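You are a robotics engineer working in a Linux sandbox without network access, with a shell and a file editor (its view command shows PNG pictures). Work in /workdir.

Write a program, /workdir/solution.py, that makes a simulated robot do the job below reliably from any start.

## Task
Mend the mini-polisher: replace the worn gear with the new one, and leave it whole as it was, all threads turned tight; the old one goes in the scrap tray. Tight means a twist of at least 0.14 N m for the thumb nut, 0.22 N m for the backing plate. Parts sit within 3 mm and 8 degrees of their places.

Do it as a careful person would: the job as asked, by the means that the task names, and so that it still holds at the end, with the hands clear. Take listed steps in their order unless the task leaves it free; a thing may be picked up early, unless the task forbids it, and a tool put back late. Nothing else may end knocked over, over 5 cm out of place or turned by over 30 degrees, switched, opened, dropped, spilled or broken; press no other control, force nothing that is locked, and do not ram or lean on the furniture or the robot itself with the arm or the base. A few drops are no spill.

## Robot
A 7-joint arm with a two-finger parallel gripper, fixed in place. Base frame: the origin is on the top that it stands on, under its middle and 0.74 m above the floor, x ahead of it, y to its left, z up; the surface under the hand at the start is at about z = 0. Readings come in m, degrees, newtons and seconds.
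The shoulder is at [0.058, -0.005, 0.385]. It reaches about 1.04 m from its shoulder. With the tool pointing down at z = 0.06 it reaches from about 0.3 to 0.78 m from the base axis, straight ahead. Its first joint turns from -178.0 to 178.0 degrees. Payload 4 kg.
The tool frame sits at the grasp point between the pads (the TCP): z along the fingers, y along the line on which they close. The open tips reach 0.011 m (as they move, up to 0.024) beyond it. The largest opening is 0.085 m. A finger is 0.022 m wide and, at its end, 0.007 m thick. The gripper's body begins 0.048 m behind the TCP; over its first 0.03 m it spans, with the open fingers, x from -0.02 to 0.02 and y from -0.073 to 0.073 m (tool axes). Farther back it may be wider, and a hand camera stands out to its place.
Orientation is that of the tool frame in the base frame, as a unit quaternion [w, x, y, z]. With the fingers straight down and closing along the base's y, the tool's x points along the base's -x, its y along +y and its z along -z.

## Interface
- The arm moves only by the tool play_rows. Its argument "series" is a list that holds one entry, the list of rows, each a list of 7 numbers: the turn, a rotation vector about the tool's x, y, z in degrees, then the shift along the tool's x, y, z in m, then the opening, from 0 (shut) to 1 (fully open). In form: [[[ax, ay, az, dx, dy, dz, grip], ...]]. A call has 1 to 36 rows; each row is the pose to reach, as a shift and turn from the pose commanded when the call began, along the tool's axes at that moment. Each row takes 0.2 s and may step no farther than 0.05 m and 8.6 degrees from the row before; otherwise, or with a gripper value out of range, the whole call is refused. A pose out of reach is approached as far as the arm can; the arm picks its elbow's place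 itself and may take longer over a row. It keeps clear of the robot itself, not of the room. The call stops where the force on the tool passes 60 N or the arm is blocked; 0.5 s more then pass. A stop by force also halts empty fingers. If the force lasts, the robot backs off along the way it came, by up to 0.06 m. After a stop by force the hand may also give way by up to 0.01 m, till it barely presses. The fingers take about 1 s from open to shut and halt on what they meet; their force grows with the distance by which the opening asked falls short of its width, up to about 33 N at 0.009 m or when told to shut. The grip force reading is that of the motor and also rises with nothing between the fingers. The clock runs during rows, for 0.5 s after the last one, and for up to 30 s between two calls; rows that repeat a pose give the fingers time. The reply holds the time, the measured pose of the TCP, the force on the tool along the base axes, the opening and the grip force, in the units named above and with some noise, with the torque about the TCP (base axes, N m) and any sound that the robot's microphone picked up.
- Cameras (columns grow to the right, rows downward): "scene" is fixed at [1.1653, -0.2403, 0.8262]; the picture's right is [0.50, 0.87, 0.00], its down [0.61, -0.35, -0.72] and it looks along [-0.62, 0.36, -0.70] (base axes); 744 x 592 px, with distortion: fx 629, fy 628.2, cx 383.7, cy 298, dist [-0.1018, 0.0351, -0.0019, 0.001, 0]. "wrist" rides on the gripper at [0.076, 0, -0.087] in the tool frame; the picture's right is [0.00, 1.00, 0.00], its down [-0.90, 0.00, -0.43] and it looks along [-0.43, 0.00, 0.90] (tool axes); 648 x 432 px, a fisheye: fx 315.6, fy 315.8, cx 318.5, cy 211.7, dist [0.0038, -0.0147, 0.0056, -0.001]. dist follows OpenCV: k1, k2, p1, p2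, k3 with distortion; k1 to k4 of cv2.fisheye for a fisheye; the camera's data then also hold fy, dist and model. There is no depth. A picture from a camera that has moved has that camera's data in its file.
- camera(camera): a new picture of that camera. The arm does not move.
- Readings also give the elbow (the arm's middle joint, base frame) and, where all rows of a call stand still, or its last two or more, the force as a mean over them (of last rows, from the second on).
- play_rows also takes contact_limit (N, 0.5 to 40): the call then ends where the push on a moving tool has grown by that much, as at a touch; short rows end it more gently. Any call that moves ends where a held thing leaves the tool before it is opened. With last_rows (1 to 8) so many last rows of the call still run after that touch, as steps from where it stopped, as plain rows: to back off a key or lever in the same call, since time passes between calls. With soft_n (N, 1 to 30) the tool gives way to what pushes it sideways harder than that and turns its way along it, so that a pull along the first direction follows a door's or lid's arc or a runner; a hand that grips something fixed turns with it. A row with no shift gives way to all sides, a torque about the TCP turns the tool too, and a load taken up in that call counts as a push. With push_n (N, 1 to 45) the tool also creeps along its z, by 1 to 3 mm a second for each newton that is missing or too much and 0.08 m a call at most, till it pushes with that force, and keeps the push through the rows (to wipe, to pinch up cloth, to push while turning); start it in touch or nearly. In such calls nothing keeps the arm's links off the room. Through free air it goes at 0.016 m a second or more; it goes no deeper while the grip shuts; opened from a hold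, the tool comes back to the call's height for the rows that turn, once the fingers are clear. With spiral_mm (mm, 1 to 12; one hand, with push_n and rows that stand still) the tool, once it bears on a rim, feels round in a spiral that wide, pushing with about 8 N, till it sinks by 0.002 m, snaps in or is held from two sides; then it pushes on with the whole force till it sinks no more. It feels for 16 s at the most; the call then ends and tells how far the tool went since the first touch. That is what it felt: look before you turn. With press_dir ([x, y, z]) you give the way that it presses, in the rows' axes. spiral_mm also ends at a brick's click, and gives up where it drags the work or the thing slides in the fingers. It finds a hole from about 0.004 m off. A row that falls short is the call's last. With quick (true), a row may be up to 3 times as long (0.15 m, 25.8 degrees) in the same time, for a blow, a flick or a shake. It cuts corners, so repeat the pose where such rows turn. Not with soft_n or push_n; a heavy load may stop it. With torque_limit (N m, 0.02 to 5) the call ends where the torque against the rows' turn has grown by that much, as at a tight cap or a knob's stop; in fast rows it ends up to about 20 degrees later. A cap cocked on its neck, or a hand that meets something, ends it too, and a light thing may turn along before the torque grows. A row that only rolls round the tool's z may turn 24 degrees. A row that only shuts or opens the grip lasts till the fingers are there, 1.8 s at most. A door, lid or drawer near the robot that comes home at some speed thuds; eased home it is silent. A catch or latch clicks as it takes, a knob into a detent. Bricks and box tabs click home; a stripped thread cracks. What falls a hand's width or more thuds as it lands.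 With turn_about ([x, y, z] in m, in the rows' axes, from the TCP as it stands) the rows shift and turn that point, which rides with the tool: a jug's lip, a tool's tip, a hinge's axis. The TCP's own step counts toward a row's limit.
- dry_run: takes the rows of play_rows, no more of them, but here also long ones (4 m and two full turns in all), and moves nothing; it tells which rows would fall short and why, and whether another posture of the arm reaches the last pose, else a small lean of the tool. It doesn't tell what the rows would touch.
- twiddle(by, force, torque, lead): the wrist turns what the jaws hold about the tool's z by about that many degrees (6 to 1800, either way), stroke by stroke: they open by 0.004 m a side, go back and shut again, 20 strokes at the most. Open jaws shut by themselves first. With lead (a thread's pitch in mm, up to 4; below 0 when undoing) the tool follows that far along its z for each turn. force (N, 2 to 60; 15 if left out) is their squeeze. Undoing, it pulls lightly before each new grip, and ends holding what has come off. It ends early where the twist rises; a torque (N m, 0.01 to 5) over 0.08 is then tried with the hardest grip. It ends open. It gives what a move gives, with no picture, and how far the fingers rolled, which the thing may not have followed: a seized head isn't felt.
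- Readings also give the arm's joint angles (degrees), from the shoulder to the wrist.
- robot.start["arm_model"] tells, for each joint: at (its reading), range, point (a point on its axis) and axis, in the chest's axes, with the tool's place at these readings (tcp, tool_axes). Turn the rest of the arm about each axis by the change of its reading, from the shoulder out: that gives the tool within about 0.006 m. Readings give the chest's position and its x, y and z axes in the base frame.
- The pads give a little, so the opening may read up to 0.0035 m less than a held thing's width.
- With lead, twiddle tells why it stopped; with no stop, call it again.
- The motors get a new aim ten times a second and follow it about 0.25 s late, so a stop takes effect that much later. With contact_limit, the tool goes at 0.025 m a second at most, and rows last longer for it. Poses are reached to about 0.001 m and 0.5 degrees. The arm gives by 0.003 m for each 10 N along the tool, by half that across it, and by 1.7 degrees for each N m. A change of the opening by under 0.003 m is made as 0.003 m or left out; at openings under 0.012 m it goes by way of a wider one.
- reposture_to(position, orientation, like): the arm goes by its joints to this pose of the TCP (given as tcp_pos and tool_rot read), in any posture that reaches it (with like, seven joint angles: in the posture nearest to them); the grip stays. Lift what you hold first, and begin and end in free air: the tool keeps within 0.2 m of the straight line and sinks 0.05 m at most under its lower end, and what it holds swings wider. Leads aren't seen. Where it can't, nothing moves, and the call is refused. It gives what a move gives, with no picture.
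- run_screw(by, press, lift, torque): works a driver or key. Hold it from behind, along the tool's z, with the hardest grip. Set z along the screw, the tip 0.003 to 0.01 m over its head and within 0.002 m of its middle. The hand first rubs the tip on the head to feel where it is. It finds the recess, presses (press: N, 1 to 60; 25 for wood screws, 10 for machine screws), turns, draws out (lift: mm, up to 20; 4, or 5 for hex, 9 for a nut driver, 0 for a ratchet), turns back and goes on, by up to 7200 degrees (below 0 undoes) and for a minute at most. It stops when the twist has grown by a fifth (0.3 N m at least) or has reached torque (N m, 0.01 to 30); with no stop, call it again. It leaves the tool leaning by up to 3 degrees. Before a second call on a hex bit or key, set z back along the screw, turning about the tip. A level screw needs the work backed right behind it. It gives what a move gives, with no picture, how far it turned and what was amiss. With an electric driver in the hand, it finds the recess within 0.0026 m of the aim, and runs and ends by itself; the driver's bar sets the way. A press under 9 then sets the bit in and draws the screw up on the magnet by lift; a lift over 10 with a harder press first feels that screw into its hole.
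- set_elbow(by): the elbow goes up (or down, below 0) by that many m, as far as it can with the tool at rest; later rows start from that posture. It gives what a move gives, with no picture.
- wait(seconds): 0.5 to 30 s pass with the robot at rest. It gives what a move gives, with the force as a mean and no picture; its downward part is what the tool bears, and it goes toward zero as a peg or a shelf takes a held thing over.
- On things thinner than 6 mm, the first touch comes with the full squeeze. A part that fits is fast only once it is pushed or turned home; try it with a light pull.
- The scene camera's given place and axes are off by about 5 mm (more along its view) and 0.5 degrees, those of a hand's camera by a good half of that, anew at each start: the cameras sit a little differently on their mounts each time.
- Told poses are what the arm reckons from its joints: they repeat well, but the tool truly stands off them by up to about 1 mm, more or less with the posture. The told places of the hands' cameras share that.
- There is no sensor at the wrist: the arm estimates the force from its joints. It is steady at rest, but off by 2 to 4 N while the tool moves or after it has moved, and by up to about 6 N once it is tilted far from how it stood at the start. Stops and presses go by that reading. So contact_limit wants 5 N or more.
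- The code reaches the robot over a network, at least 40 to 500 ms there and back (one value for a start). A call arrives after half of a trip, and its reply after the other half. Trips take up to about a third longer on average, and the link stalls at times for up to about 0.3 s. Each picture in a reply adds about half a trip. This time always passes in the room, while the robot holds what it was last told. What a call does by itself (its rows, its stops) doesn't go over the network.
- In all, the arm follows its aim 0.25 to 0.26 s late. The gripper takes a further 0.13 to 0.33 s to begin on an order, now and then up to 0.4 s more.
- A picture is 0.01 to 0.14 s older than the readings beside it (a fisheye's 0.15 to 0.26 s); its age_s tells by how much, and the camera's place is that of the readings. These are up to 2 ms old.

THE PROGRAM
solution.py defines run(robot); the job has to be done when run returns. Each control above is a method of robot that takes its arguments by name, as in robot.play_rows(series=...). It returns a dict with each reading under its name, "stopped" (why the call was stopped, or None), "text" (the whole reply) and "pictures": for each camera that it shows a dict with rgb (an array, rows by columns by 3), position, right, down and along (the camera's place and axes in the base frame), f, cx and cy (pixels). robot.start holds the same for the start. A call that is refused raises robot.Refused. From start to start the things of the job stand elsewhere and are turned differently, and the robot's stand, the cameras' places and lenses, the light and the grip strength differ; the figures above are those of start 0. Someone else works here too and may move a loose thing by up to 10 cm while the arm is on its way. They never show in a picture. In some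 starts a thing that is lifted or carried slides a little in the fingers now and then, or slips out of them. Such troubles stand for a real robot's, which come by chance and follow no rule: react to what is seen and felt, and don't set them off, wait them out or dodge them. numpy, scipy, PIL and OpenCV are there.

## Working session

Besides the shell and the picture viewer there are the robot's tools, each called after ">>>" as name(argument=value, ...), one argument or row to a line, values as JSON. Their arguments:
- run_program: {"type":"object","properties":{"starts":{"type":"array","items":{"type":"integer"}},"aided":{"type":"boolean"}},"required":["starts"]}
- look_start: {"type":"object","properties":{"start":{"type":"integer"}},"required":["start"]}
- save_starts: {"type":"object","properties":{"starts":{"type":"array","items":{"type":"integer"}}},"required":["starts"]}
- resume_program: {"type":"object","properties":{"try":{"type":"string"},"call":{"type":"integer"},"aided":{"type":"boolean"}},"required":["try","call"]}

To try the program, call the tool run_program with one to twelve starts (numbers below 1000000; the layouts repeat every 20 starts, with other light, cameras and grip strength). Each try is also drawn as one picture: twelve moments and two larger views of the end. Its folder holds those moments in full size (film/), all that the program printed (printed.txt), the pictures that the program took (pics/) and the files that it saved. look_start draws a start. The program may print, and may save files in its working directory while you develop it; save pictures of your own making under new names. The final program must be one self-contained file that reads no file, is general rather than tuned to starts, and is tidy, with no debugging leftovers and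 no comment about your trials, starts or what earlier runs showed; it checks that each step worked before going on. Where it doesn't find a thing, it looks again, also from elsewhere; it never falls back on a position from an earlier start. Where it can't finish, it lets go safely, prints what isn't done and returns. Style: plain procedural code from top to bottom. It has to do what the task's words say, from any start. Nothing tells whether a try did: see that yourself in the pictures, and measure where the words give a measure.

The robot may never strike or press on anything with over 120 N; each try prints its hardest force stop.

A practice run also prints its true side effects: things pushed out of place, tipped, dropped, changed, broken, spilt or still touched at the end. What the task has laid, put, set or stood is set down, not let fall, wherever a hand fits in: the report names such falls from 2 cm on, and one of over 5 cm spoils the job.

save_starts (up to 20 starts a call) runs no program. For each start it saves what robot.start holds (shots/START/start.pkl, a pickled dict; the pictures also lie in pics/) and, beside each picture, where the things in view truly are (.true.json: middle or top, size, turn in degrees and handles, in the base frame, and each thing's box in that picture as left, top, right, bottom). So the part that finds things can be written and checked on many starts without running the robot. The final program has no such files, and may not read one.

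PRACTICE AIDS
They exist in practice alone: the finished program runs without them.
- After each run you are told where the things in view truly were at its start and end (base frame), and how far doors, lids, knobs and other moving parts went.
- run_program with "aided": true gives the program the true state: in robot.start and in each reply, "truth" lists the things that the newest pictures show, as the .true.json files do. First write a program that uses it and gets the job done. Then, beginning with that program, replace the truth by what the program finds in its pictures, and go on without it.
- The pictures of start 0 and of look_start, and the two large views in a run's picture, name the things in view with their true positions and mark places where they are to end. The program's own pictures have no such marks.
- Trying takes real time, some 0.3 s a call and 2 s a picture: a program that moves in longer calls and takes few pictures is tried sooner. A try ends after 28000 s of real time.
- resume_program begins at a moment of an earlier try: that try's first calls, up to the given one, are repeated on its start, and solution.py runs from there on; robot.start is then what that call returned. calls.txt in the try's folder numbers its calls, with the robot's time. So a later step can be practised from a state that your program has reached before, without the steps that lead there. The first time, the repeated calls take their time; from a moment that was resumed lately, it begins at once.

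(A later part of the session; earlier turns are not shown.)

```bash
cd /workdir && sed -n 420,850p solution.py
```

```text
    others = np.reshape([place for name, place in job.places.items() if name != part.name], (-1, 2))
    return (np.linalg.norm(places[..., None, :] - others, axis=-1) > 0.016).all(-1)


def evidence(part, picture, near, within):
    """The edges and the part's colours in a map of the bench around a place, and where its middle may be."""
    margin = round((part.span / 2 + 0.014) / FINE_CELL)
    view, places = plan_view(picture, near, part.height / 2, within + margin * FINE_CELL, FINE_CELL)
    grain, places = edge_grain(view), places[margin:-margin, margin:-margin]
    return SimpleNamespace(eye=camera_pose(picture)[0], near=near, margin=margin,
                           edges=np.dstack([grain.real, grain.imag]).astype(np.float32),
                           tints=np.dstack([colour(view, tint) for tint in tints_of(part)]).astype(np.float32),
                           places=places, vacant=is_vacant(places, part))


def draw_part(part, turn, middle, seen):
    """The numbers of the part's faces as they would show in a map; odd for the sides of layers, even for their ends."""
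    faces = np.zeros((2 * seen.margin + 1,) * 2, np.uint8)
    eye_level = (seen.eye - middle) @ turn[:, 2] + part.height / 2
    for index, one in sorted(enumerate(part.layers), key=lambda entry: -abs(entry[1].middle - eye_level)):
        rays = middle + (one.rims - [0, 0, part.height / 2]) @ turn.T - seen.eye
        cast = seen.eye[:2] + rays[..., :2] * (part.height / 2 - seen.eye[2]) / rays[..., 2:]
        corners = np.round(((cast - middle[:2]) / FINE_CELL + seen.margin) * 16).astype(np.int32)
        cv2.fillConvexPoly(faces, cv2.convexHull(corners.reshape(-1, 2)), 2 * index + 1, shift=4)
        cv2.fillConvexPoly(faces, corners[int(eye_level > one.middle)], 2 * index + 2, shift=4)
    return faces


def match_pose(part, turn, lift, views):
    """Where the part, turned like that and raised off the bench by `lift`, fits the maps best, and how well.
    It may be hidden in one map out of four."""
    height, scores = lift - surface_points(part, turn)[:, 2].min(), []
    face_tints = [None] + [one.tint for one in part.layers for _ in range(2)]
    palette = np.array([[tint == face for tint in tints_of(part)] for face in face_tints], np.float32)
    unlike_bench = [tint in ('brass', 'green', 'brown') for tint in tints_of(part)]
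    for seen in views:
        faces = draw_part(part, turn, np.array([*seen.near, height]), seen)
        outline = cv2.morphologyEx(faces, cv2.MORPH_GRADIENT, np.ones((3, 3))) > 0
        around = (cv2.dilate(faces, np.ones((13, 13))) > 0) & (cv2.dilate(faces, np.ones((5, 5))) == 0)
        grain = edge_grain(FALSE_COLOURS[faces]) * outline
        grain -= grain[outline].mean() * outline  # so that one straight edge cannot pass for a long shape
        grain /= np.sum(np.abs(grain) ** 2)
        tints = palette[faces] / palette[faces].sum() - np.multiply.outer(around / around.sum(), unlike_bench)
        edge_fit = cv2.matchTemplate(seen.edges, np.dstack([grain.real, grain.imag]).astype(np.float32), cv2.TM_CCORR)
        tint_fit = cv2.matchTemplate(seen.tints, tints.astype(np.float32), cv2.TM_CCORR)
        scores.append(edge_fit * np.maximum(tint_fit, 0))
    score = np.sort(scores, 0)[len(views) // 4:].mean(0) * views[0].vacant
    best = np.unravel_index(np.argmax(score), score.shape)
    return SimpleNamespace(turn=turn, lift=lift, middle=np.array([*views[0].places[best], height]),
                           score=float(score[best]))


def score_of(pose):
    return pose.score


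def spot_fallen(picture, part, near, within):
    """The likeliest poses of the part within some distance of `near`, whichever way up it lies."""
    tile, turns, found = 0.04, resting_turns(part), []
    steps = np.arange(-round(within / tile / 2), round(within / tile / 2) + 1) * 2 * tile
    for middle in (near + [x, y] for x in steps for y in steps if math.hypot(x, y) < within + tile / 2):
        seen = evidence(part, picture, middle, tile + 2 * MM)
        if seen.tints.sum() * FINE_CELL ** 2 > part.waist[0] * part.height / 3:
            found.append(max((match_pose(part, turn, 0.0, [seen]) for turn in turns), key=score_of))
    return sorted(found, key=score_of, reverse=True)


def fit_pose(pictures, part, near):
    """The pose of the part at about that place that agrees best with pictures from several sides."""
    views = [evidence(part, picture, near, 0.014) for picture in pictures]
    rough = [match_pose(part, turn, lift, views) for turn in resting_turns(part) for lift in (0.0, 0.008)]
    fitted = []
    for pose in sorted(rough, key=score_of)[-4:]:
        views = [evidence(part, picture, pose.middle[:2], 0.006) for picture in pictures]
        pose = match_pose(part, pose.turn, pose.lift, views)
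        for angle in (12, 12, 8, 8, 4, 4, 2):
            swings = Rotation.from_rotvec(angle * np.vstack([np.eye(3), -np.eye(3)]), degrees=True).as_matrix()
            tries = [(pose.turn @ swing, pose.lift) for swing in swings]
            tries += [(pose.turn, max(0.0, pose.lift + sense * angle * MM / 4)) for sense in (-1, 1)]
            pose = max([pose] + [match_pose(part, turn, lift, views) for turn, lift in tries], key=score_of)
        fitted.append(pose)
    pose = max(fitted, key=score_of)
    axis = pose.turn[:, 2]
    if length(axis[:2]) < 0.13:  # nearly level means lying flat
        pose.turn = Rotation.from_rotvec(np.cross(axis, [0, 0, np.sign(axis[2])])).as_matrix() @ pose.turn
    return pose


def spot_raised(pictures, part, near):
    """The likeliest pose of the part lying on something about as high as the polisher's head, and that level."""
    found = []
    for level in np.arange(0.06, 0.125, 0.008):
        lowered = [{**picture, 'position': picture['position'] - np.array([0, 0, level])} for picture in pictures]
        views = [evidence(part, picture, near, 0.055) for picture in lowered]
        found += [(match_pose(part, turn, 0.0, views), level, lowered) for turn in resting_turns(part)]
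    pose, level, lowered = max(found, key=lambda entry: entry[0].score)
    return fit_pose(lowered, part, pose.middle[:2]), level


# ---------------------------------------------------------------- arm

def axes_of(quaternion):
    return Rotation.from_quat(np.roll(quaternion, -1)).as_matrix()


def tool_axes(heading, lean=0.0):
    """Fingers down with the camera's side toward the heading; a lean swings the fingertips toward that side."""
    return Rotation.from_euler('ZY', [heading, -lean], degrees=True).as_matrix() @ np.diag([1.0, -1.0, -1.0])


def tip_reach(width):
    """How far the fingertips reach beyond the TCP at that opening."""
    link = 0.05715
    sine = 0.6428 - (FULL_OPENING - width) / 2 / link
    return 0.011 + link * (math.sqrt(1 - sine * sine) - 0.766)


def outward(place):
    """The heading that points away from the robot at that place; the wrist is in mid-range there."""
    return bearing_of(np.asarray(place)[:2] - BASE_AXIS)


def tcp():
    return np.array(arm.reply['tcp_pos'])


def lift_force():
    return arm.reply.get('mean force', arm.reply['force'])[2]


def resync():
    """Take the measured pose as the commanded one."""
    arm.place, arm.axes, arm.samples = tcp(), axes_of(arm.reply['tool_rot']), 1
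    arm.heading += wrap(bearing_of([-arm.axes[1, 1], arm.axes[0, 1]]) - arm.heading)
    arm.lean = bearing_of([-arm.axes[2, 2], arm.axes[2, 0]])


def between_fingers(part, width=None):
    """Tells whether the fingers, closed on the part, have it; where a width is given, whether they have it there."""
    if part.squeeze:
        return arm.reply['grip_force'] > 0.6
    if width is None:
        return arm.reply['grip_width'] > 4 * MM
    return width - 4 * MM < arm.reply['grip_width'] < width + 3 * MM


def grip(part, width=None):
    """Close the fingers on a part; tells whether they have it. Foam of unknown width is squeezed bit by bit."""
    for _ in range(2 if part.squeeze else 1):  # foam needs a moment to settle
        jaws(part.squeeze)
    while width is None and arm.opening > 0.014 and arm.reply['grip_force'] < 2.5:
        jaws(arm.opening - 7 * MM)
    return between_fingers(part, width)


def row_to(pose):
    """The turn and shift that lead from the commanded pose to another: x, y, z, heading and lean."""
    return [*Rotation.from_matrix(arm.axes.T @ tool_axes(*pose[3:])).as_rotvec(degrees=True),
            *(pose[:3] - arm.place) @ arm.axes]


def series_of(rows):
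    return [[[*map(float, row), min(1.0, arm.opening / FULL_OPENING)] for row in rows]]


def can_follow(route):
    """Tells whether the arm could go through these poses from where it is."""
    route = np.vstack([[*arm.place, arm.heading, arm.lean], route])
    poses = [start + (end - start) * share for start, end in zip(route, route[1:]) for share in (0.25, 0.5, 0.75, 1)]
    text = arm.robot.dry_run(series=series_of(map(row_to, poses)))['text']
    return 'every row is in reach' in text


def play(rows, **options):
    """Play rows at the present opening; tells whether they ran to their end."""
    arm.reply = arm.robot.play_rows(series=series_of(rows), **options)
    if job.hold and ('left the tool' in (arm.reply['stopped'] or '') or not between_fingers(job.hold.part)):
        resync()
        end_hold()
        raise Slipped
    return not arm.reply['stopped'] and 'out of reach' not in arm.reply['text']


def move(place=None, heading=None, lean=None, opening=None, step=0.04, hold=0, free=True, **options):
    """Go straight to a pose; tells whether it was reached. In free air the readings trim the commanded pose."""
    start = np.array([*arm.place, arm.heading, arm.lean])
    goal = np.array([*(arm.place if place is None else place), arm.heading if heading is None else heading,
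                     arm.lean if lean is None else lean])
    if opening is not None:
        arm.opening = opening
    way = goal - start
    count = max(1, math.ceil(length(way[:3]) / step), math.ceil(np.abs(way[3:]).sum() / 7.5))
    for first in range(0, count, 22):
        poses = [start + way * (i + 1) / count for i in range(first, min(count, first + 22))]
        rows = [row_to(pose) for pose in poses]
        rows[:1] = np.linspace(0, rows[0], int(length(rows[0][:3]) / 8.5) + 2)[1:]  # the hand may begin askew
        if not play(rows + rows[-1:] * hold, **options):
            if arm.reply['stopped'] and length(way[3:]) < 1 < length(way[:3]) / MM:
                along = way[:3] / length(way[:3])
                arm.place = arm.place + along * ((tcp() - arm.place) @ along)
            else:
                resync()
            return False
        arm.place, arm.heading, arm.lean = poses[-1][:3], poses[-1][3], poses[-1][4]
        arm.axes = tool_axes(arm.heading, arm.lean)
        if free and length(way[:3]) > 5 * MM:
            arm.samples += 1
            gain = max(1 / arm.samples, 0.1)
            turn = Rotation.from_matrix(arm.axes.T @ axes_of(arm.reply['tool_rot'])).as_rotvec()
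            arm.place = arm.place + gain * (tcp() - arm.place)
            arm.axes = arm.axes @ Rotation.from_rotvec(gain * turn).as_matrix()
    return True


def jaws(opening):
    arm.opening = opening
    if not play([[0] * 6]):
        resync()


def roll(degrees, sink=0.0, **options):
    """Turn about the upright tool, clockwise seen from above, and sink meanwhile; tells whether it got there."""
    count = max(1, math.ceil(abs(degrees) / 22))
    done = play([[0, 0, degrees * i / count, 0, 0, sink * i / count] for i in range(1, count + 1)], **options)
    share = 1.0
    if not done:
        middle = arm.heading - degrees / 2
        now = axes_of(arm.reply['tool_rot'])
        share = 0.5 - wrap(bearing_of(now[:, 0]) - middle) / degrees
    arm.place = arm.place - [0, 0, sink * share]
    arm.heading -= degrees * share
    arm.axes = arm.axes @ Rotation.from_euler('z', degrees * share, degrees=True).as_matrix()
    return done


def descend(height, beyond=5 * MM, step=2 * MM):
    """Go down gently to meet something with the TCP at about that height; gives how far above it the hand stands."""
    for _ in range(6):
        if move([*arm.place[:2], height - beyond], step=step, free=False, contact_limit=6):
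            break
        stopped_at = tcp()[2]
        if stopped_at < height + 1.5 * MM:
            break
        move(arm.place - [0, 0, 2.5 * MM], hold=2, free=False)
        if stopped_at - tcp()[2] < 1.2 * MM:
            move([*arm.place[:2], tcp()[2]], free=False)
            break
    return tcp()[2] - height


def shove(axis, rise):
    """Push or pull one step along an upright axis, allowing for the way the loaded arm bends outward."""
    load = tcp()[2] - arm.place[2] - rise / 2
    return move([*(axis - 0.42 * load * unit(outward(axis))), arm.place[2] + rise], hold=2, free=False)


def look(camera='wrist'):
    """A picture, taken once the arm has come to rest."""
    arm.reply = arm.robot.wait(seconds=0.5)
    reply = arm.robot.camera(camera=camera)
    return balanced(reply['pictures'][camera])


def unwind():
    """Raise the hand and bring the arm into the posture from which the wrist can roll far both ways."""
    direction = outward(arm.place)
    place = [*map(float, BASE_AXIS + 0.42 * unit(direction)), 0.45]
    move([*arm.place[:2], max(arm.place[2], SWING_HEIGHT)])
    move(place, lean=0)
    for turn in (0, 90, -90):
        orientation = np.roll(Rotation.from_matrix(tool_axes(direction + turn)).as_quat(), 1)
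        try:
            arm.reply = arm.robot.reposture_to(position=place, orientation=orientation.tolist(),
                                               like=[direction, 20, 0, 85, 0, 80, turn])
        except arm.robot.Refused:
            continue
        arm.heading = direction + turn
        resync()
        return


def wake(robot):
    """Take over the arm as it stands."""
    arm.robot, arm.reply, arm.opening = robot, robot.start, FULL_OPENING
    joints = robot.start['joint angles']
    arm.heading = outward(tcp()) + joints[6]
    resync()
    if min(joints[1], joints[3], joints[5]) < 0 or max(abs(joints[2]), abs(joints[4])) > 90:
        unwind()


# ---------------------------------------------------------------- room for the hand

def on_polisher(along, across):
    return job.spindle + along * unit(job.heading) + across * unit(job.heading + 90)


def post_of(part):
    """Where the spindle or stud of a part stands, and the height of its top."""
    if part.stud:
        return on_polisher(0, part.stud * STUD_OFFSET), STUD_TOP
    return job.spindle, max(SPINDLE_TOP, part.seat)


def polisher_gap(points, headroom=0.01):
    """The level distance from each point to those bits of the polisher that reach up to it, or nearly."""
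    points = np.asarray(points)
    along, across = ((points[..., :2] - job.spindle) @ unit(job.heading + turn) for turn in (0, 90))
    gap = np.ones(along.shape)
    for start, end, half_width, top in POLISHER_BLOCKS:
        distance = np.hypot(along - np.clip(along, start, end), across - np.clip(across, -half_width, half_width))
        gap = np.where(points[..., 2] < top + headroom, np.minimum(gap, distance), gap)
    return gap


def parts_gap(places, part):
    """The distance from each place on the bench to the nearest of the other parts."""
    gaps = [np.linalg.norm(places - job.places[other.name], axis=-1) - other.span / 2
            for other in ALL_PARTS if other is not part and other.name in job.places]
    return np.min([np.ones(places.shape[:-1]), *gaps], 0)


def hand_points(place, axes, opening):
    """Points on the outside of the fingers, and of the rest of the hand with its camera, in the base frame."""
    fingers = [[x, side * (opening / 2 + y), tip_reach(opening) - z]
               for x in (-0.011, 0, 0.011) for side in (-1, 1) for y, z in ((0.002, 0), (0.008, 0), (0.014, 0.025))]
    knuckles = [[x, side * (0.045 + opening / 3), -0.045] for x in (-0.02, 0.02) for side in (-1, 1)]
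    palm = [[*(0.053 * unit(angle)), z] for angle in range(0, 360, 45) for z in (-0.082, -0.14)]
    camera = [[x, y, z] for x, z in ((0.06, -0.07), (0.087, -0.085), (0.1, -0.125)) for y in (-0.025, 0.025)]
    return place + np.array(fingers) @ axes.T, place + np.array(knuckles + palm + camera) @ axes.T


def in_reach(place, axes):
    return 0.255 < length(place - WRIST_TO_TCP * axes[:, 2] - SHOULDER) < 0.715


def reachable_heading(heading, place):
    """The same heading, counted so that the wrist has it within its range at that place."""
    return outward(place) + wrap(heading - outward(place))


def gaps_at(room, points):
    """What a map of the room on the bench holds at a two-dimensional array of points."""
    gaps, places = room
    return sample(gaps.astype(np.float32), (points[..., :2] - places[0, 0]) / (places[0, 1, 0] - places[0, 0, 0]))


def pose_cost(place, heading, lean, opening, room=None):
    """How unfit a low pose of the hand is: out of reach, near the polisher or over things on the bench."""
    axes = tool_axes(heading, lean)
    fingers, body = hand_points(place, axes, opening)
    finger_gap, body_gap = polisher_gap(fingers, 0.0).min(), polisher_gap(body).min()
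    if (not in_reach(place, axes) or not in_reach(place + [0, 0, 0.05], axes) or min(finger_gap, body_gap) <= 0
            or abs(wrap(heading - outward(place))) > 160 or body[:, 2].min() < 0.007):
        return UNFIT
    cost = 15 * ramp(finger_gap, 0.006, 0) + 25 * ramp(body_gap, 0.02, 0)
    if room is not None:
        under_fingers, under_body = (gaps_at(room, points[None])[0] for points in (fingers, body))
        cost += 3 * np.mean(under_fingers < 0.004) + 3 * np.mean(under_body < 0.004)
        cost += 15 * np.any((under_body < 0.015) & (body[:, 2] < 0.035))
    return cost


def lean_cost(place, heading, lean):
    """How unfit a leaning pose is for the wrist: near the polisher, on the cluttered side or in line with the arm."""
    fingerward = tool_axes(heading, lean)[:, 2]
    wrist = place - np.outer([0.18, 0.25, WRIST_TO_TCP], fingerward) - [0, 0, 0.06]
    cluttered = ramp(-job.side * (wrist[-1, :2] - job.spindle) @ unit(job.heading + 90), -0.05, 0.1)
    in_line = ramp(abs(wrap(bearing_of(fingerward) - outward(place))), 60, 35)
    return (UNFIT * ramp(polisher_gap(wrist).min(), 0.07, 0.045) + abs(lean) / 30
            + ramp(abs(lean), 15, 45) * (15 * cluttered + 8 * in_line))


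def travel(place, heading, lean=0.0, opening=None, height=0.0):
    """Go to above a place, high enough for the hand and what it holds to pass over the polisher."""
    below_tcp = length(job.hold.foot) + job.hold.doubt if job.hold else tip_reach(0)
    height = max(height, job.stack_top + 0.014 + below_tcp)
    heading = reachable_heading(heading, place)
    if arm.place[2] < height - 0.004:
        move([*arm.place[:2], height])
    start, swing = outward(arm.place), outward(place) - outward(arm.place)
    for share in (1 / 3, 2 / 3) if abs(swing) > 70 else ():  # a straight line would come too near the robot's base
        move([*(BASE_AXIS + 0.42 * unit(start + share * swing)), arm.place[2]], arm.heading + swing / 3)
    if abs(arm.lean) < 0.5 and abs(heading - arm.heading) > 60:
        on_the_way = outward(arm.place) + np.clip(heading - outward(arm.place), -STROKE / 2, STROKE / 2)
        roll(arm.heading - on_the_way)
    if not move([*place[:2], height], heading, lean, opening):
        unwind()
        move([*place[:2], height], heading, lean)


def look_at(place, heading=None, height=0.25):
    """A picture of the bench around a place, from as near above it as the arm can come."""
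    heading = job.heading if heading is None else heading
    stand = place - 0.03 * unit(heading) - BASE_AXIS
    travel(BASE_AXIS + stand / length(stand) * np.clip(length(stand), 0.3, 0.66), heading, height=height)
    return look()


def room_for(part, wanted):
    """The nearest spot on the bench that has the wanted room to spare around a part, or else the roomiest:
    how much it has, its place, and the direction for the cover's ears."""
    gaps, places = job.room
    gaps = np.minimum(gaps, polisher_gap(np.dstack([places, np.zeros(gaps.shape)])) - 0.05)
    gaps = np.minimum(gaps, parts_gap(places, part))
    radius = np.linalg.norm(places - BASE_AXIS, axis=2)
    spare = [np.where((radius > 0.33) & (radius < 0.67), gaps - part.waist[0] / 2, -1.0)]
    directions = range(0, 180, 15)
    if part is COVER:
        at_ears = [[gaps_at((gaps, places), places + side * STUD_OFFSET * unit(direction)) for side in (-1, 1)]
                   for direction in directions]
        spare = np.minimum(spare, np.min(at_ears, 1) - 0.012)
    merit = 20 * np.minimum(spare, wanted) - np.linalg.norm(places - job.spindle, axis=2)
    index, row, column = np.unravel_index(np.argmax(merit), merit.shape)
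    return float(spare[index][row, column]), places[row, column], directions[index]


# ---------------------------------------------------------------- holding, picking up and setting down

def take_hold(part, foot, upright_lean=0.0, doubt=0.0):
    """Note how the part sits in the hand: where its foot is, the lean of the tool at which it stands upright, and
    how much lower it may hang if it was gripped askew."""
    job.hold = SimpleNamespace(part=part, foot=(foot - tcp()) @ arm.axes * [1, 0, 1], doubt=doubt, lean=upright_lean,
                               ears=job.ears - arm.heading)


def end_hold():
    """Note that the part is no longer carried; the cover's ears go on pointing as they last did in the hand."""
    if job.hold.part is COVER:
        job.ears = arm.heading + job.hold.ears
    job.hold = None
```

View /workdir/runs/076_start803/film.png

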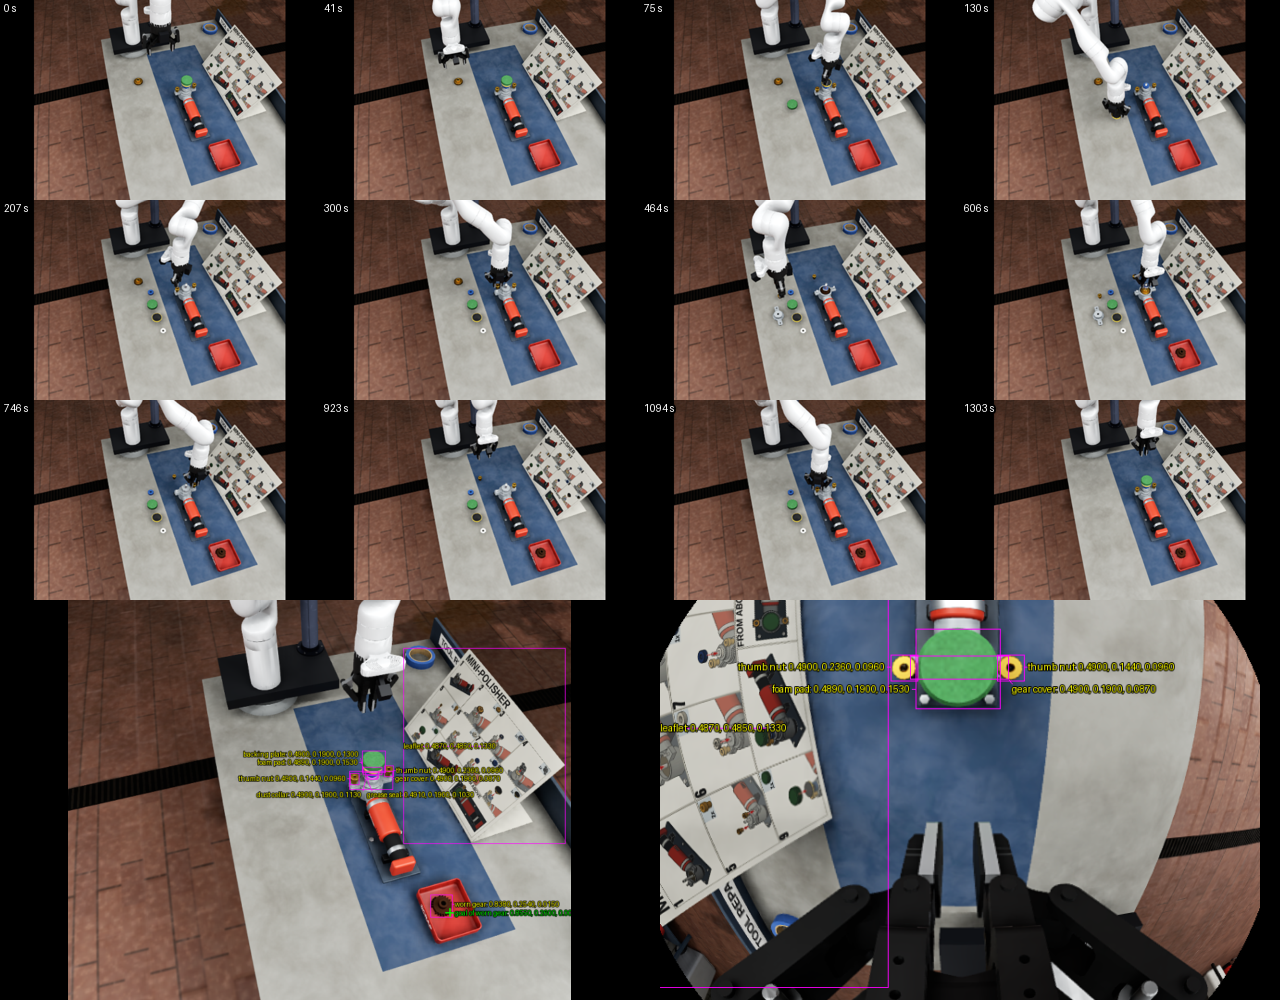

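```bash
cd /workdir && for d in runs/076_*; do echo $d dry $(grep -c dry_run $d/calls.txt) rep $(grep -c reposture $d/calls.txt) cam $(grep -c camera $d/calls.txt) left $(grep -ci 'left the tool' $d/calls.txt); done; head -5 runs/076_start803/calls.txt; ls runs/076_start803; sed -n 850,1200p solution.py
```

```text
runs/076_start800 dry 12 rep 0 cam 65 left 0
runs/076_start801 dry 9 rep 0 cam 62 left 0
runs/076_start802 dry 9 rep 0 cam 55 left 0
runs/076_start803 dry 12 rep 1 cam 68 left 0
runs/076_start804 dry 9 rep 0 cam 56 left 0
runs/076_start805 dry 9 rep 0 cam 55 left 0
runs/076_start806 dry 9 rep 0 cam 56 left 0
runs/076_start807 dry 9 rep 0 cam 56 left 0
runs/076_start808 dry 12 rep 1 cam 68 left 0
runs/076_start809 dry 9 rep 0 cam 55 left 0
1 3.3 s play_rows
2 5.4 s play_rows
3 6.5 s wait
4 6.5 s camera
5 8.1 s play_rows
calls.txt
film
film.png
pics
printed.txt
solution.py
    job.hold = None


def let_go():
    opening = max(job.hold.part.width, arm.reply['grip_width']) + (20 if job.hold.doubt else 10) * MM
    end_hold()
    jaws(opening)


def tcp_for(foot, heading):
    """Where the TCP must be for the held part to stand upright with its foot there."""
    return np.asarray(foot) - tool_axes(heading, job.hold.lean) @ job.hold.foot


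def see_in_hand():
    """How the held part seems to sit: its shift in the tool's x and y, and that of the cover's ear; None if unseen."""
    picture, part = look(), job.hold.part
    axes = axes_of(arm.reply['tool_rot'])
    foot = tcp() + axes @ job.hold.foot
    found = find_upright(picture, part, foot[:2], 0.006, foot[2], by_colour=False)
    if not found:
        return None
    ear = 0.0
    if part is COVER:
        ears = find_ears(picture, found[0].place, foot[2], arm.heading)
        if ears is None:
            return None
        ear = math.radians(wrap(ears - bearing_of(axes[:, 0]))) * STUD_OFFSET
    return np.array([*(found[0].place - foot[:2]) @ axes[:2, :2], ear])


def is_ruled_out(place, part):
    """Tells whether the polisher or another part is at that place, or this one has twice been missed there."""
    return (polisher_gap([*place, 0.03]) == 0 or not is_vacant(place, part)
            or sum(length(place - miss) < 0.01 for miss in job.misses) > 1)


def spot_part(picture, part, near, within):
    """Where a picture shows the part upright on the bench, and not another one or a look-alike; None if it does not."""
    look_alikes = [other for other in ALL_PARTS if other.face != part.face and 2 * other.span > part.span]
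    enough = 0.9 if part in (WORN_GEAR, NEW_GEAR) else 1.15  # a gear's hub hardly shows against its wheel
    found = find_upright(picture, part, near, within)
    for seen in found:
        if seen.score < 0.45 and seen.agreed < 0.65 or is_ruled_out(seen.place, part):
            continue
        rivals = [rival.score + rival.agreed
                  for other in look_alikes for rival in find_upright(picture, other, seen.place, 0.01)]
        seen.ears = find_ears(picture, seen.place, 0.0, job.ears) if part is COVER else 0.0
        needed = max([enough - 0.9 * whiteout(picture, part, seen.place)] + rivals)
        if seen.score + seen.agreed > needed and seen.ears is not None:
            return seen
    return None


def fallen_places(picture, part, near, tried):
    """Places in a picture where the part may be lying, other than those already tried or ruled out."""
    places = []
    for pose in spot_fallen(picture, part, near, 0.2):
        place = pose.middle[:2]
        if (pose.score > 0.28 and not is_ruled_out(place, part)
                and all(length(place - other) > 0.018 for other in tried + places)):
            places.append(place)
    return places[:3]


def shows_again(part, place, picture):
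    """Tells whether the part shows at that place from another side too; what is not down on the bench does not."""
    stands = [place + 0.09 * unit(job.heading + turn * job.side) for turn in (0, 90, 180)]
    for stand in sorted(stands, key=lambda stand: -length(stand - picture['position'][:2]))[:2]:
        again = look_at(stand, height=0.3)
        places = [seen.place for seen in find_upright(again, part, place, 0.01) if seen.score > 0.45]
        places += [pose.middle[:2] for pose in spot_fallen(again, part, place, 0.0) if pose.score > 0.25]
        if any(length(other - place) < 0.01 for other in places):
            return True
    return False


def search(part):
    """Look for a part where it was last seen and then all around the polisher. Gives the sighting and its picture,
    or nothing if the part had fallen and has been moved, so that it must be looked for anew."""
    around = [on_polisher(along, across * job.side) for along, across in
              ((0, 0.2), (-0.15, 0), (0, -0.15), (0.2, 0.2), (-0.2, 0.2), (0.25, -0.1), (-0.2, -0.15), (0.35, 0.1))]
    last = job.places.get(part.name, job.spindle)
    around.sort(key=lambda place: length(place - last))
    views = [(last, 0), (last, 90)] + [(place, 0) for place in around + [last]] + [(place, 90) for place in around]
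    tried = []
    for index, (place, turn) in enumerate(views):
        picture = wide = look_at(place, job.heading + turn * job.side, 0.3 if index else 0.2)
        seen = spot_part(wide, part, place, 0.22 if index else 0.13)
        if seen and length(seen.place - last) > 0.01 and not shows_again(part, seen.place, wide):
            seen = None
        for lying in fallen_places(wide, part, place, tried) if index and not seen else []:
            if shows_again(part, lying, wide):
                picture = look_at(lying, height=0.2)
                seen = spot_part(picture, part, lying, 0.03)
                if seen:
                    break
                if stand_up(part, lying):
                    return None
                tried.append(lying)
        if seen:
            job.places[part.name] = seen.place
            return seen, picture
    if not dislodge(part):
        raise Trouble(f'the {part.name} is nowhere to be seen')
    return None


def grasp_place(part, place, heading, lean):
    tips = np.array([*place, part.grasp + 0.011 * abs(math.sin(math.radians(lean)))])
    return tips - tip_reach(part.squeeze or part.width) * tool_axes(heading, lean)[:, 2]


def plan_grasp(part, seen, picture):
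    """The heading and lean at which the hand best gets at a part on the bench, or None if it cannot."""
    room = bench_room(picture, seen.place, 0.15)
    wish = seen.ears if part is COVER else outward(seen.place) + 120 if part.pitch else job.heading
    headings = [reachable_heading(wish + turn, seen.place) for turn in range(0, 360, 180 if part is COVER else 15)]

    def cost(pose):
        heading, lean = pose
        return (pose_cost(grasp_place(part, seen.place, heading, lean), heading, lean, part.width + 14 * MM, room)
                + 4 * (lean != 0) + abs(lean) / 10 + abs(wrap(heading - wish)) / 200)

    for heading, lean in sorted(((h, lean) for h in headings for lean in (0, 8, -8, 16, -16, 24, 32)), key=cost)[:30]:
        place = grasp_place(part, seen.place, heading, lean)
        route = [[*place[:2], 0.18, heading, lean], [*place, heading, lean]]
        if cost((heading, lean)) < UNFIT / 2 and can_follow(route):
            return heading, lean
    return None


def grip_upright(part, seen, picture):
    """Look again from close by at a part that stands on the bench, and grip it; tells whether it is in the hand."""
    plan = plan_grasp(part, seen, picture)
    if not plan:
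        return False
    heading, lean = plan
    hover = grasp_place(part, seen.place, heading, lean) + [0, 0, 0.04]
    travel(hover, heading, lean, part.width + 14 * MM)
    move(hover)
    close = spot_part(look(), part, seen.place, 0.012)
    if not close:
        return False
    job.places[part.name] = close.place
    if part is COVER:
        job.ears = close.ears
        heading += (close.ears - heading + 90) % 180 - 90
    place = grasp_place(part, close.place, heading, lean)
    move(place + [0, 0, part.height - part.grasp + 6 * MM], heading)
    if descend(place[2], beyond=0, step=4 * MM) > 4.5 * MM:
        return False
    if not grip(part, part.width):
        jaws(part.width + 14 * MM)
        return False
    take_hold(part, np.array([*close.place, 0.0]), lean)
    return True


def pick_up(part):
    """Find a part on the bench and grip it upright; where that fails, stand it on a free spot first."""
    job.misses = []
    for attempt in range(12):
        found = search(part)
        if found and grip_upright(part, *found):
            return
        if found and attempt:
            stand_up(part, job.places[part.name])
    raise Trouble(f'the {part.name} cannot be picked up')


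def set_down(spot, ears):
    """Stand the held part on the bench; it stays in the hand if the bench is not felt where it should be."""
    part, lean, doubt = job.hold.part, job.hold.lean, job.hold.doubt
    headings = ears - job.hold.ears + np.array([0, 180]) if part is COVER else arm.heading + np.arange(0, 360, 15)
    heading = min(reachable_heading(headings, spot), key=lambda h: abs(h - arm.heading) / 200
                  + UNFIT * (abs(h - outward(spot)) > STROKE / 2)
                  + pose_cost(tcp_for([*spot, 0], h), h, lean, part.width + 10 * MM))
    place = tcp_for([*spot, 0], heading)
    travel(place, heading, lean)
    move(place + [0, 0, 0.03 + doubt])
    if not -0.011 < descend(place[2], beyond=0.012, step=3 * MM) < 0.018 + doubt:
        return False
    let_go()
    job.places[part.name] = spot
    move(arm.place + [0, 0, 0.04])
    return True


def survey_parking(asides=(0.0,)):
    """Map the free room beside the polisher, where the arm reaches well; looks from aside see past a held part."""
    middle = min((on_polisher(along, 0.27 * job.side) for along in np.arange(-0.1, 0.35, 0.01)),
                 key=lambda place: abs(length(place - BASE_AXIS) - 0.52))
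    pictures = [look_at(middle + aside * unit(job.heading), job.heading + 90 * job.side, 0.28) for aside in asides]
    maps = [bench_room(picture, middle, 0.3) for picture in pictures]
    job.room = np.max([gaps for gaps, _ in maps], 0), maps[0][1]


def park():
    """Stand the held part on a free spot beside the polisher."""
    part = job.hold.part
    for attempt in range(4):
        spare, spot, ears = room_for(part, 0.03)
        if (spare > 0.018 or attempt and spare > 0.008) and set_down(spot, ears):
            survey_parking()
            return
        survey_parking((-0.15, 0.0, 0.15))
    raise Trouble(f'there is no room to set down the {part.name}')


def lies_in_tray(part):
    picture = look()
    upright = find_upright(picture, part, job.tray, 0.045, TRAY_FLOOR)
    return (any(seen.score > 0.45 for seen in upright)
            or any(pose.score > 0.28 for pose in spot_fallen(picture, part, job.tray, 0.0)))


def scrap():
    """Lay the held part in the scrap tray, leaning the hand as far as it takes to reach there."""
    part, doubt = job.hold.part, job.hold.doubt
    for attempt in range(6):
        heading = outward(job.tray)
        spot = job.tray - 0.008 * unit(heading)

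        def pose(lean):
            dip = part.span / 2 * abs(math.sin(math.radians(lean - job.hold.lean)))
            return np.array([*spot, TRAY_FLOOR + dip]) - tool_axes(heading, lean) @ job.hold.foot

        lean = next((lean for lean in range(0, 45, 2) if in_reach(pose(lean), tool_axes(heading, lean))), 45)
        travel(pose(lean)[:2] - 0.03 * unit(heading), heading, max(lean, 15))
        seen = find_tray(look())
        if seen is None:
            seen = find_tray(look('scene'))
        if seen is None or length(seen - job.tray) > 0.01:
            job.tray = job.tray if seen is None else seen
            if seen is not None or attempt < 2:
                continue
        spot = (job.tray if seen is None else seen) - 0.008 * unit(heading)
        move(pose(lean) + [0, 0, 0.09], lean=lean)
        move(pose(lean) + [0, 0, TRAY_RIM + 0.008 + doubt])
        if -0.011 < descend(pose(lean)[2], beyond=0.012, step=3 * MM) < 0.015 + doubt:
            let_go()
            job.places[part.name] = spot
            move(arm.place + [0, 0, 0.09])
            if not lies_in_tray(part):
                raise Slipped
            return
    raise Trouble(f'the {part.name} cannot be laid in the scrap tray')


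# ---------------------------------------------------------------- standing up a part that has fallen over

def inspect(part, near):
    """The pose of the part at about that place, from pictures from four sides, and a map of the room around it."""
    along, across = ((near - job.spindle) @ unit(job.heading + turn) for turn in (0, 90 * job.side))
    stands = [on_polisher(along + ahead, job.side * max(across + aside, min(across, -0.06)))
              for ahead, aside in ((0.03, 0.11), (0.08, 0), (0.03, -0.11), (-0.04, 0))]
    pictures = [look_at(stand, height=0.19) for stand in stands]
    pose = fit_pose(pictures, part, near)
    return pose, bench_room(look_at(pose.middle[:2] - 0.03 * unit(job.heading), height=0.3), pose.middle[:2], 0.2)


def tilt_left(part, axis, lean):
    """How far off upright the part is with the hand at that lean, given its axis in the tool's frame."""
    upward = (tool_axes(0, lean) @ axis)[2]
    return math.degrees(math.acos(np.clip(upward if 180 in part.rests else abs(upward), -1, 1)))


def tilt_cost(part, tilt):
    """A part let go at more than about 72 degrees is apt to fall back. It may be laid down and gripped anew instead,
    which gains little if it can only lie upside down."""
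    lying = part.rests[1]
    return min(tilt / 4 + 15 * ramp(tilt, 70, 77), (40 if lying == 180 else 26) + abs(tilt - lying))


def turns_with_lean(axis):
    """Tells whether a part with this axis in the tool's frame lies squarely across the line on which the jaws close."""
    return abs(axis[1]) < 0.2


def wide_opening(part):
    return math.hypot(part.waist[0], part.height) + 12 * MM


def waist_of(part, pose):
    return pose.middle + pose.turn[:, 2] * (part.waist[1] - part.height / 2)


def waist_grasps(part, pose, room):
    """Poses of the hand that grip a lying part, each with its cost. Cheap are those from which leaning the hand turns
    the part upright; the others serve to get it out of a tight corner."""
    waist = waist_of(part, pose)
    lengthwise = bearing_of(pose.turn[:, 1 if part is COVER else 2])
    grasps = []
    for turn, lean in itertools.product(range(0, 360, 15), (-50, -42, -30, -15, 0, 15, 30, 45, 55, 62)):
        heading = reachable_heading(lengthwise + turn, waist)
        axes = tool_axes(heading, lean)
        axis = pose.turn[:, 2] @ axes
        righting = min(tilt_cost(part, tilt_left(part, axis, later)) for later in range(-48, 61, 4))
        off_ears = abs(wrap(2 * turn)) / 2 if part is COVER else 0
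        lowest = pose.lift + 2 * MM - 0.008 * axes[2, 2] + 0.011 * abs(axes[2, 0])
        for higher in (0, 4) if off_ears <= 45 else ():
            place = ([*waist[:2], max(waist[2], lowest + higher * MM)]
                     - (tip_reach(part.squeeze or part.waist[0]) - 0.008) * axes[:, 2])
            cost = lean_cost(place, heading, lean) + pose_cost(place, heading, lean, wide_opening(part), room)
            cost += (righting if turns_with_lean(axis) else 42) + off_ears / 10 + higher
            fingers, _ = hand_points(place, axes, wide_opening(part))
            cost += 40 * np.any((parts_gap(fingers[:, :2], part) < 0) & (fingers[:, 2] < 0.02))
            grasps.append((cost, np.array([*place, heading, lean])))
    return grasps


def righting_poses(part, turn, spot, headings, room):
    """Poses of the hand that rest the held part on that spot, with their costs; `turn` is its turn in the hand."""
    width = arm.reply['grip_width']
    points = job.hold.foot + surface_points(part, turn)
    squarely = turns_with_lean(turn[:, 2]) and between_fingers(part, part.waist[0])
    poses = []
    for heading, lean in itertools.product(headings, [job.hold.lean, *(range(-60, 64, 4) if squarely else ())]):
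        axes = tool_axes(heading, lean)
        lowest = min((points @ axes[2]).min(), hand_points(0, axes, width)[0][:, 2].min() - 1 * MM)
        place = np.array([*(spot - (axes @ job.hold.foot)[:2]), -lowest])
        in_line = abs(unit(heading) @ unit(outward(spot)))
        poses.append((tilt_cost(part, tilt_left(part, turn[:, 2], lean)) + in_line + lean_cost(place, heading, lean)
                      + pose_cost(place, heading, lean, width, room), np.array([*place, heading, lean])))
    return poses


def route_to(pose):
    """The way to a low pose: a short lift if the hand is there already, else high up and leaning only at the end."""
    if length(pose[:3] - arm.place) < 0.045 and abs(pose[3] - arm.heading) < 1:
        return [[*arm.place + [0, 0, 0.04], arm.heading, arm.lean], pose + [0, 0, 0.04, 0, 0]]
    here, there = [*arm.place[:2], SWING_HEIGHT, arm.heading], [*pose[:2], SWING_HEIGHT, pose[3]]
    return [[*here, arm.lean], [*here, np.clip(arm.lean, -25, 25)], [*there, np.clip(pose[4], -25, 25)],
            [*there, pose[4]], pose + [0, 0, 0.07, 0, 0]]


def swing_down(choices, slack):
    """Bring the hand down to the cheapest pose that it can reach; tells whether it came within `slack` of one."""
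    poses = [pose for cost, pose in sorted(choices, key=lambda choice: choice[0]) if cost < 0.85 * UNFIT]
    for attempt in range(3 if poses else 0):
        if attempt:
            unwind()
        pose = next((pose for pose in poses[:30 + 60 * attempt] if can_follow(route_to(pose) + [pose])), None)
        if pose is None:
            continue
        if all(move(stop[:3], *stop[3:]) for stop in route_to(pose)) and descend(pose[2], 0, 4 * MM) < slack:
            return True
        poses = [other for other in poses if abs(other[3] - pose[3]) > 20 or abs(other[4] - pose[4]) > 12]
    return False
```

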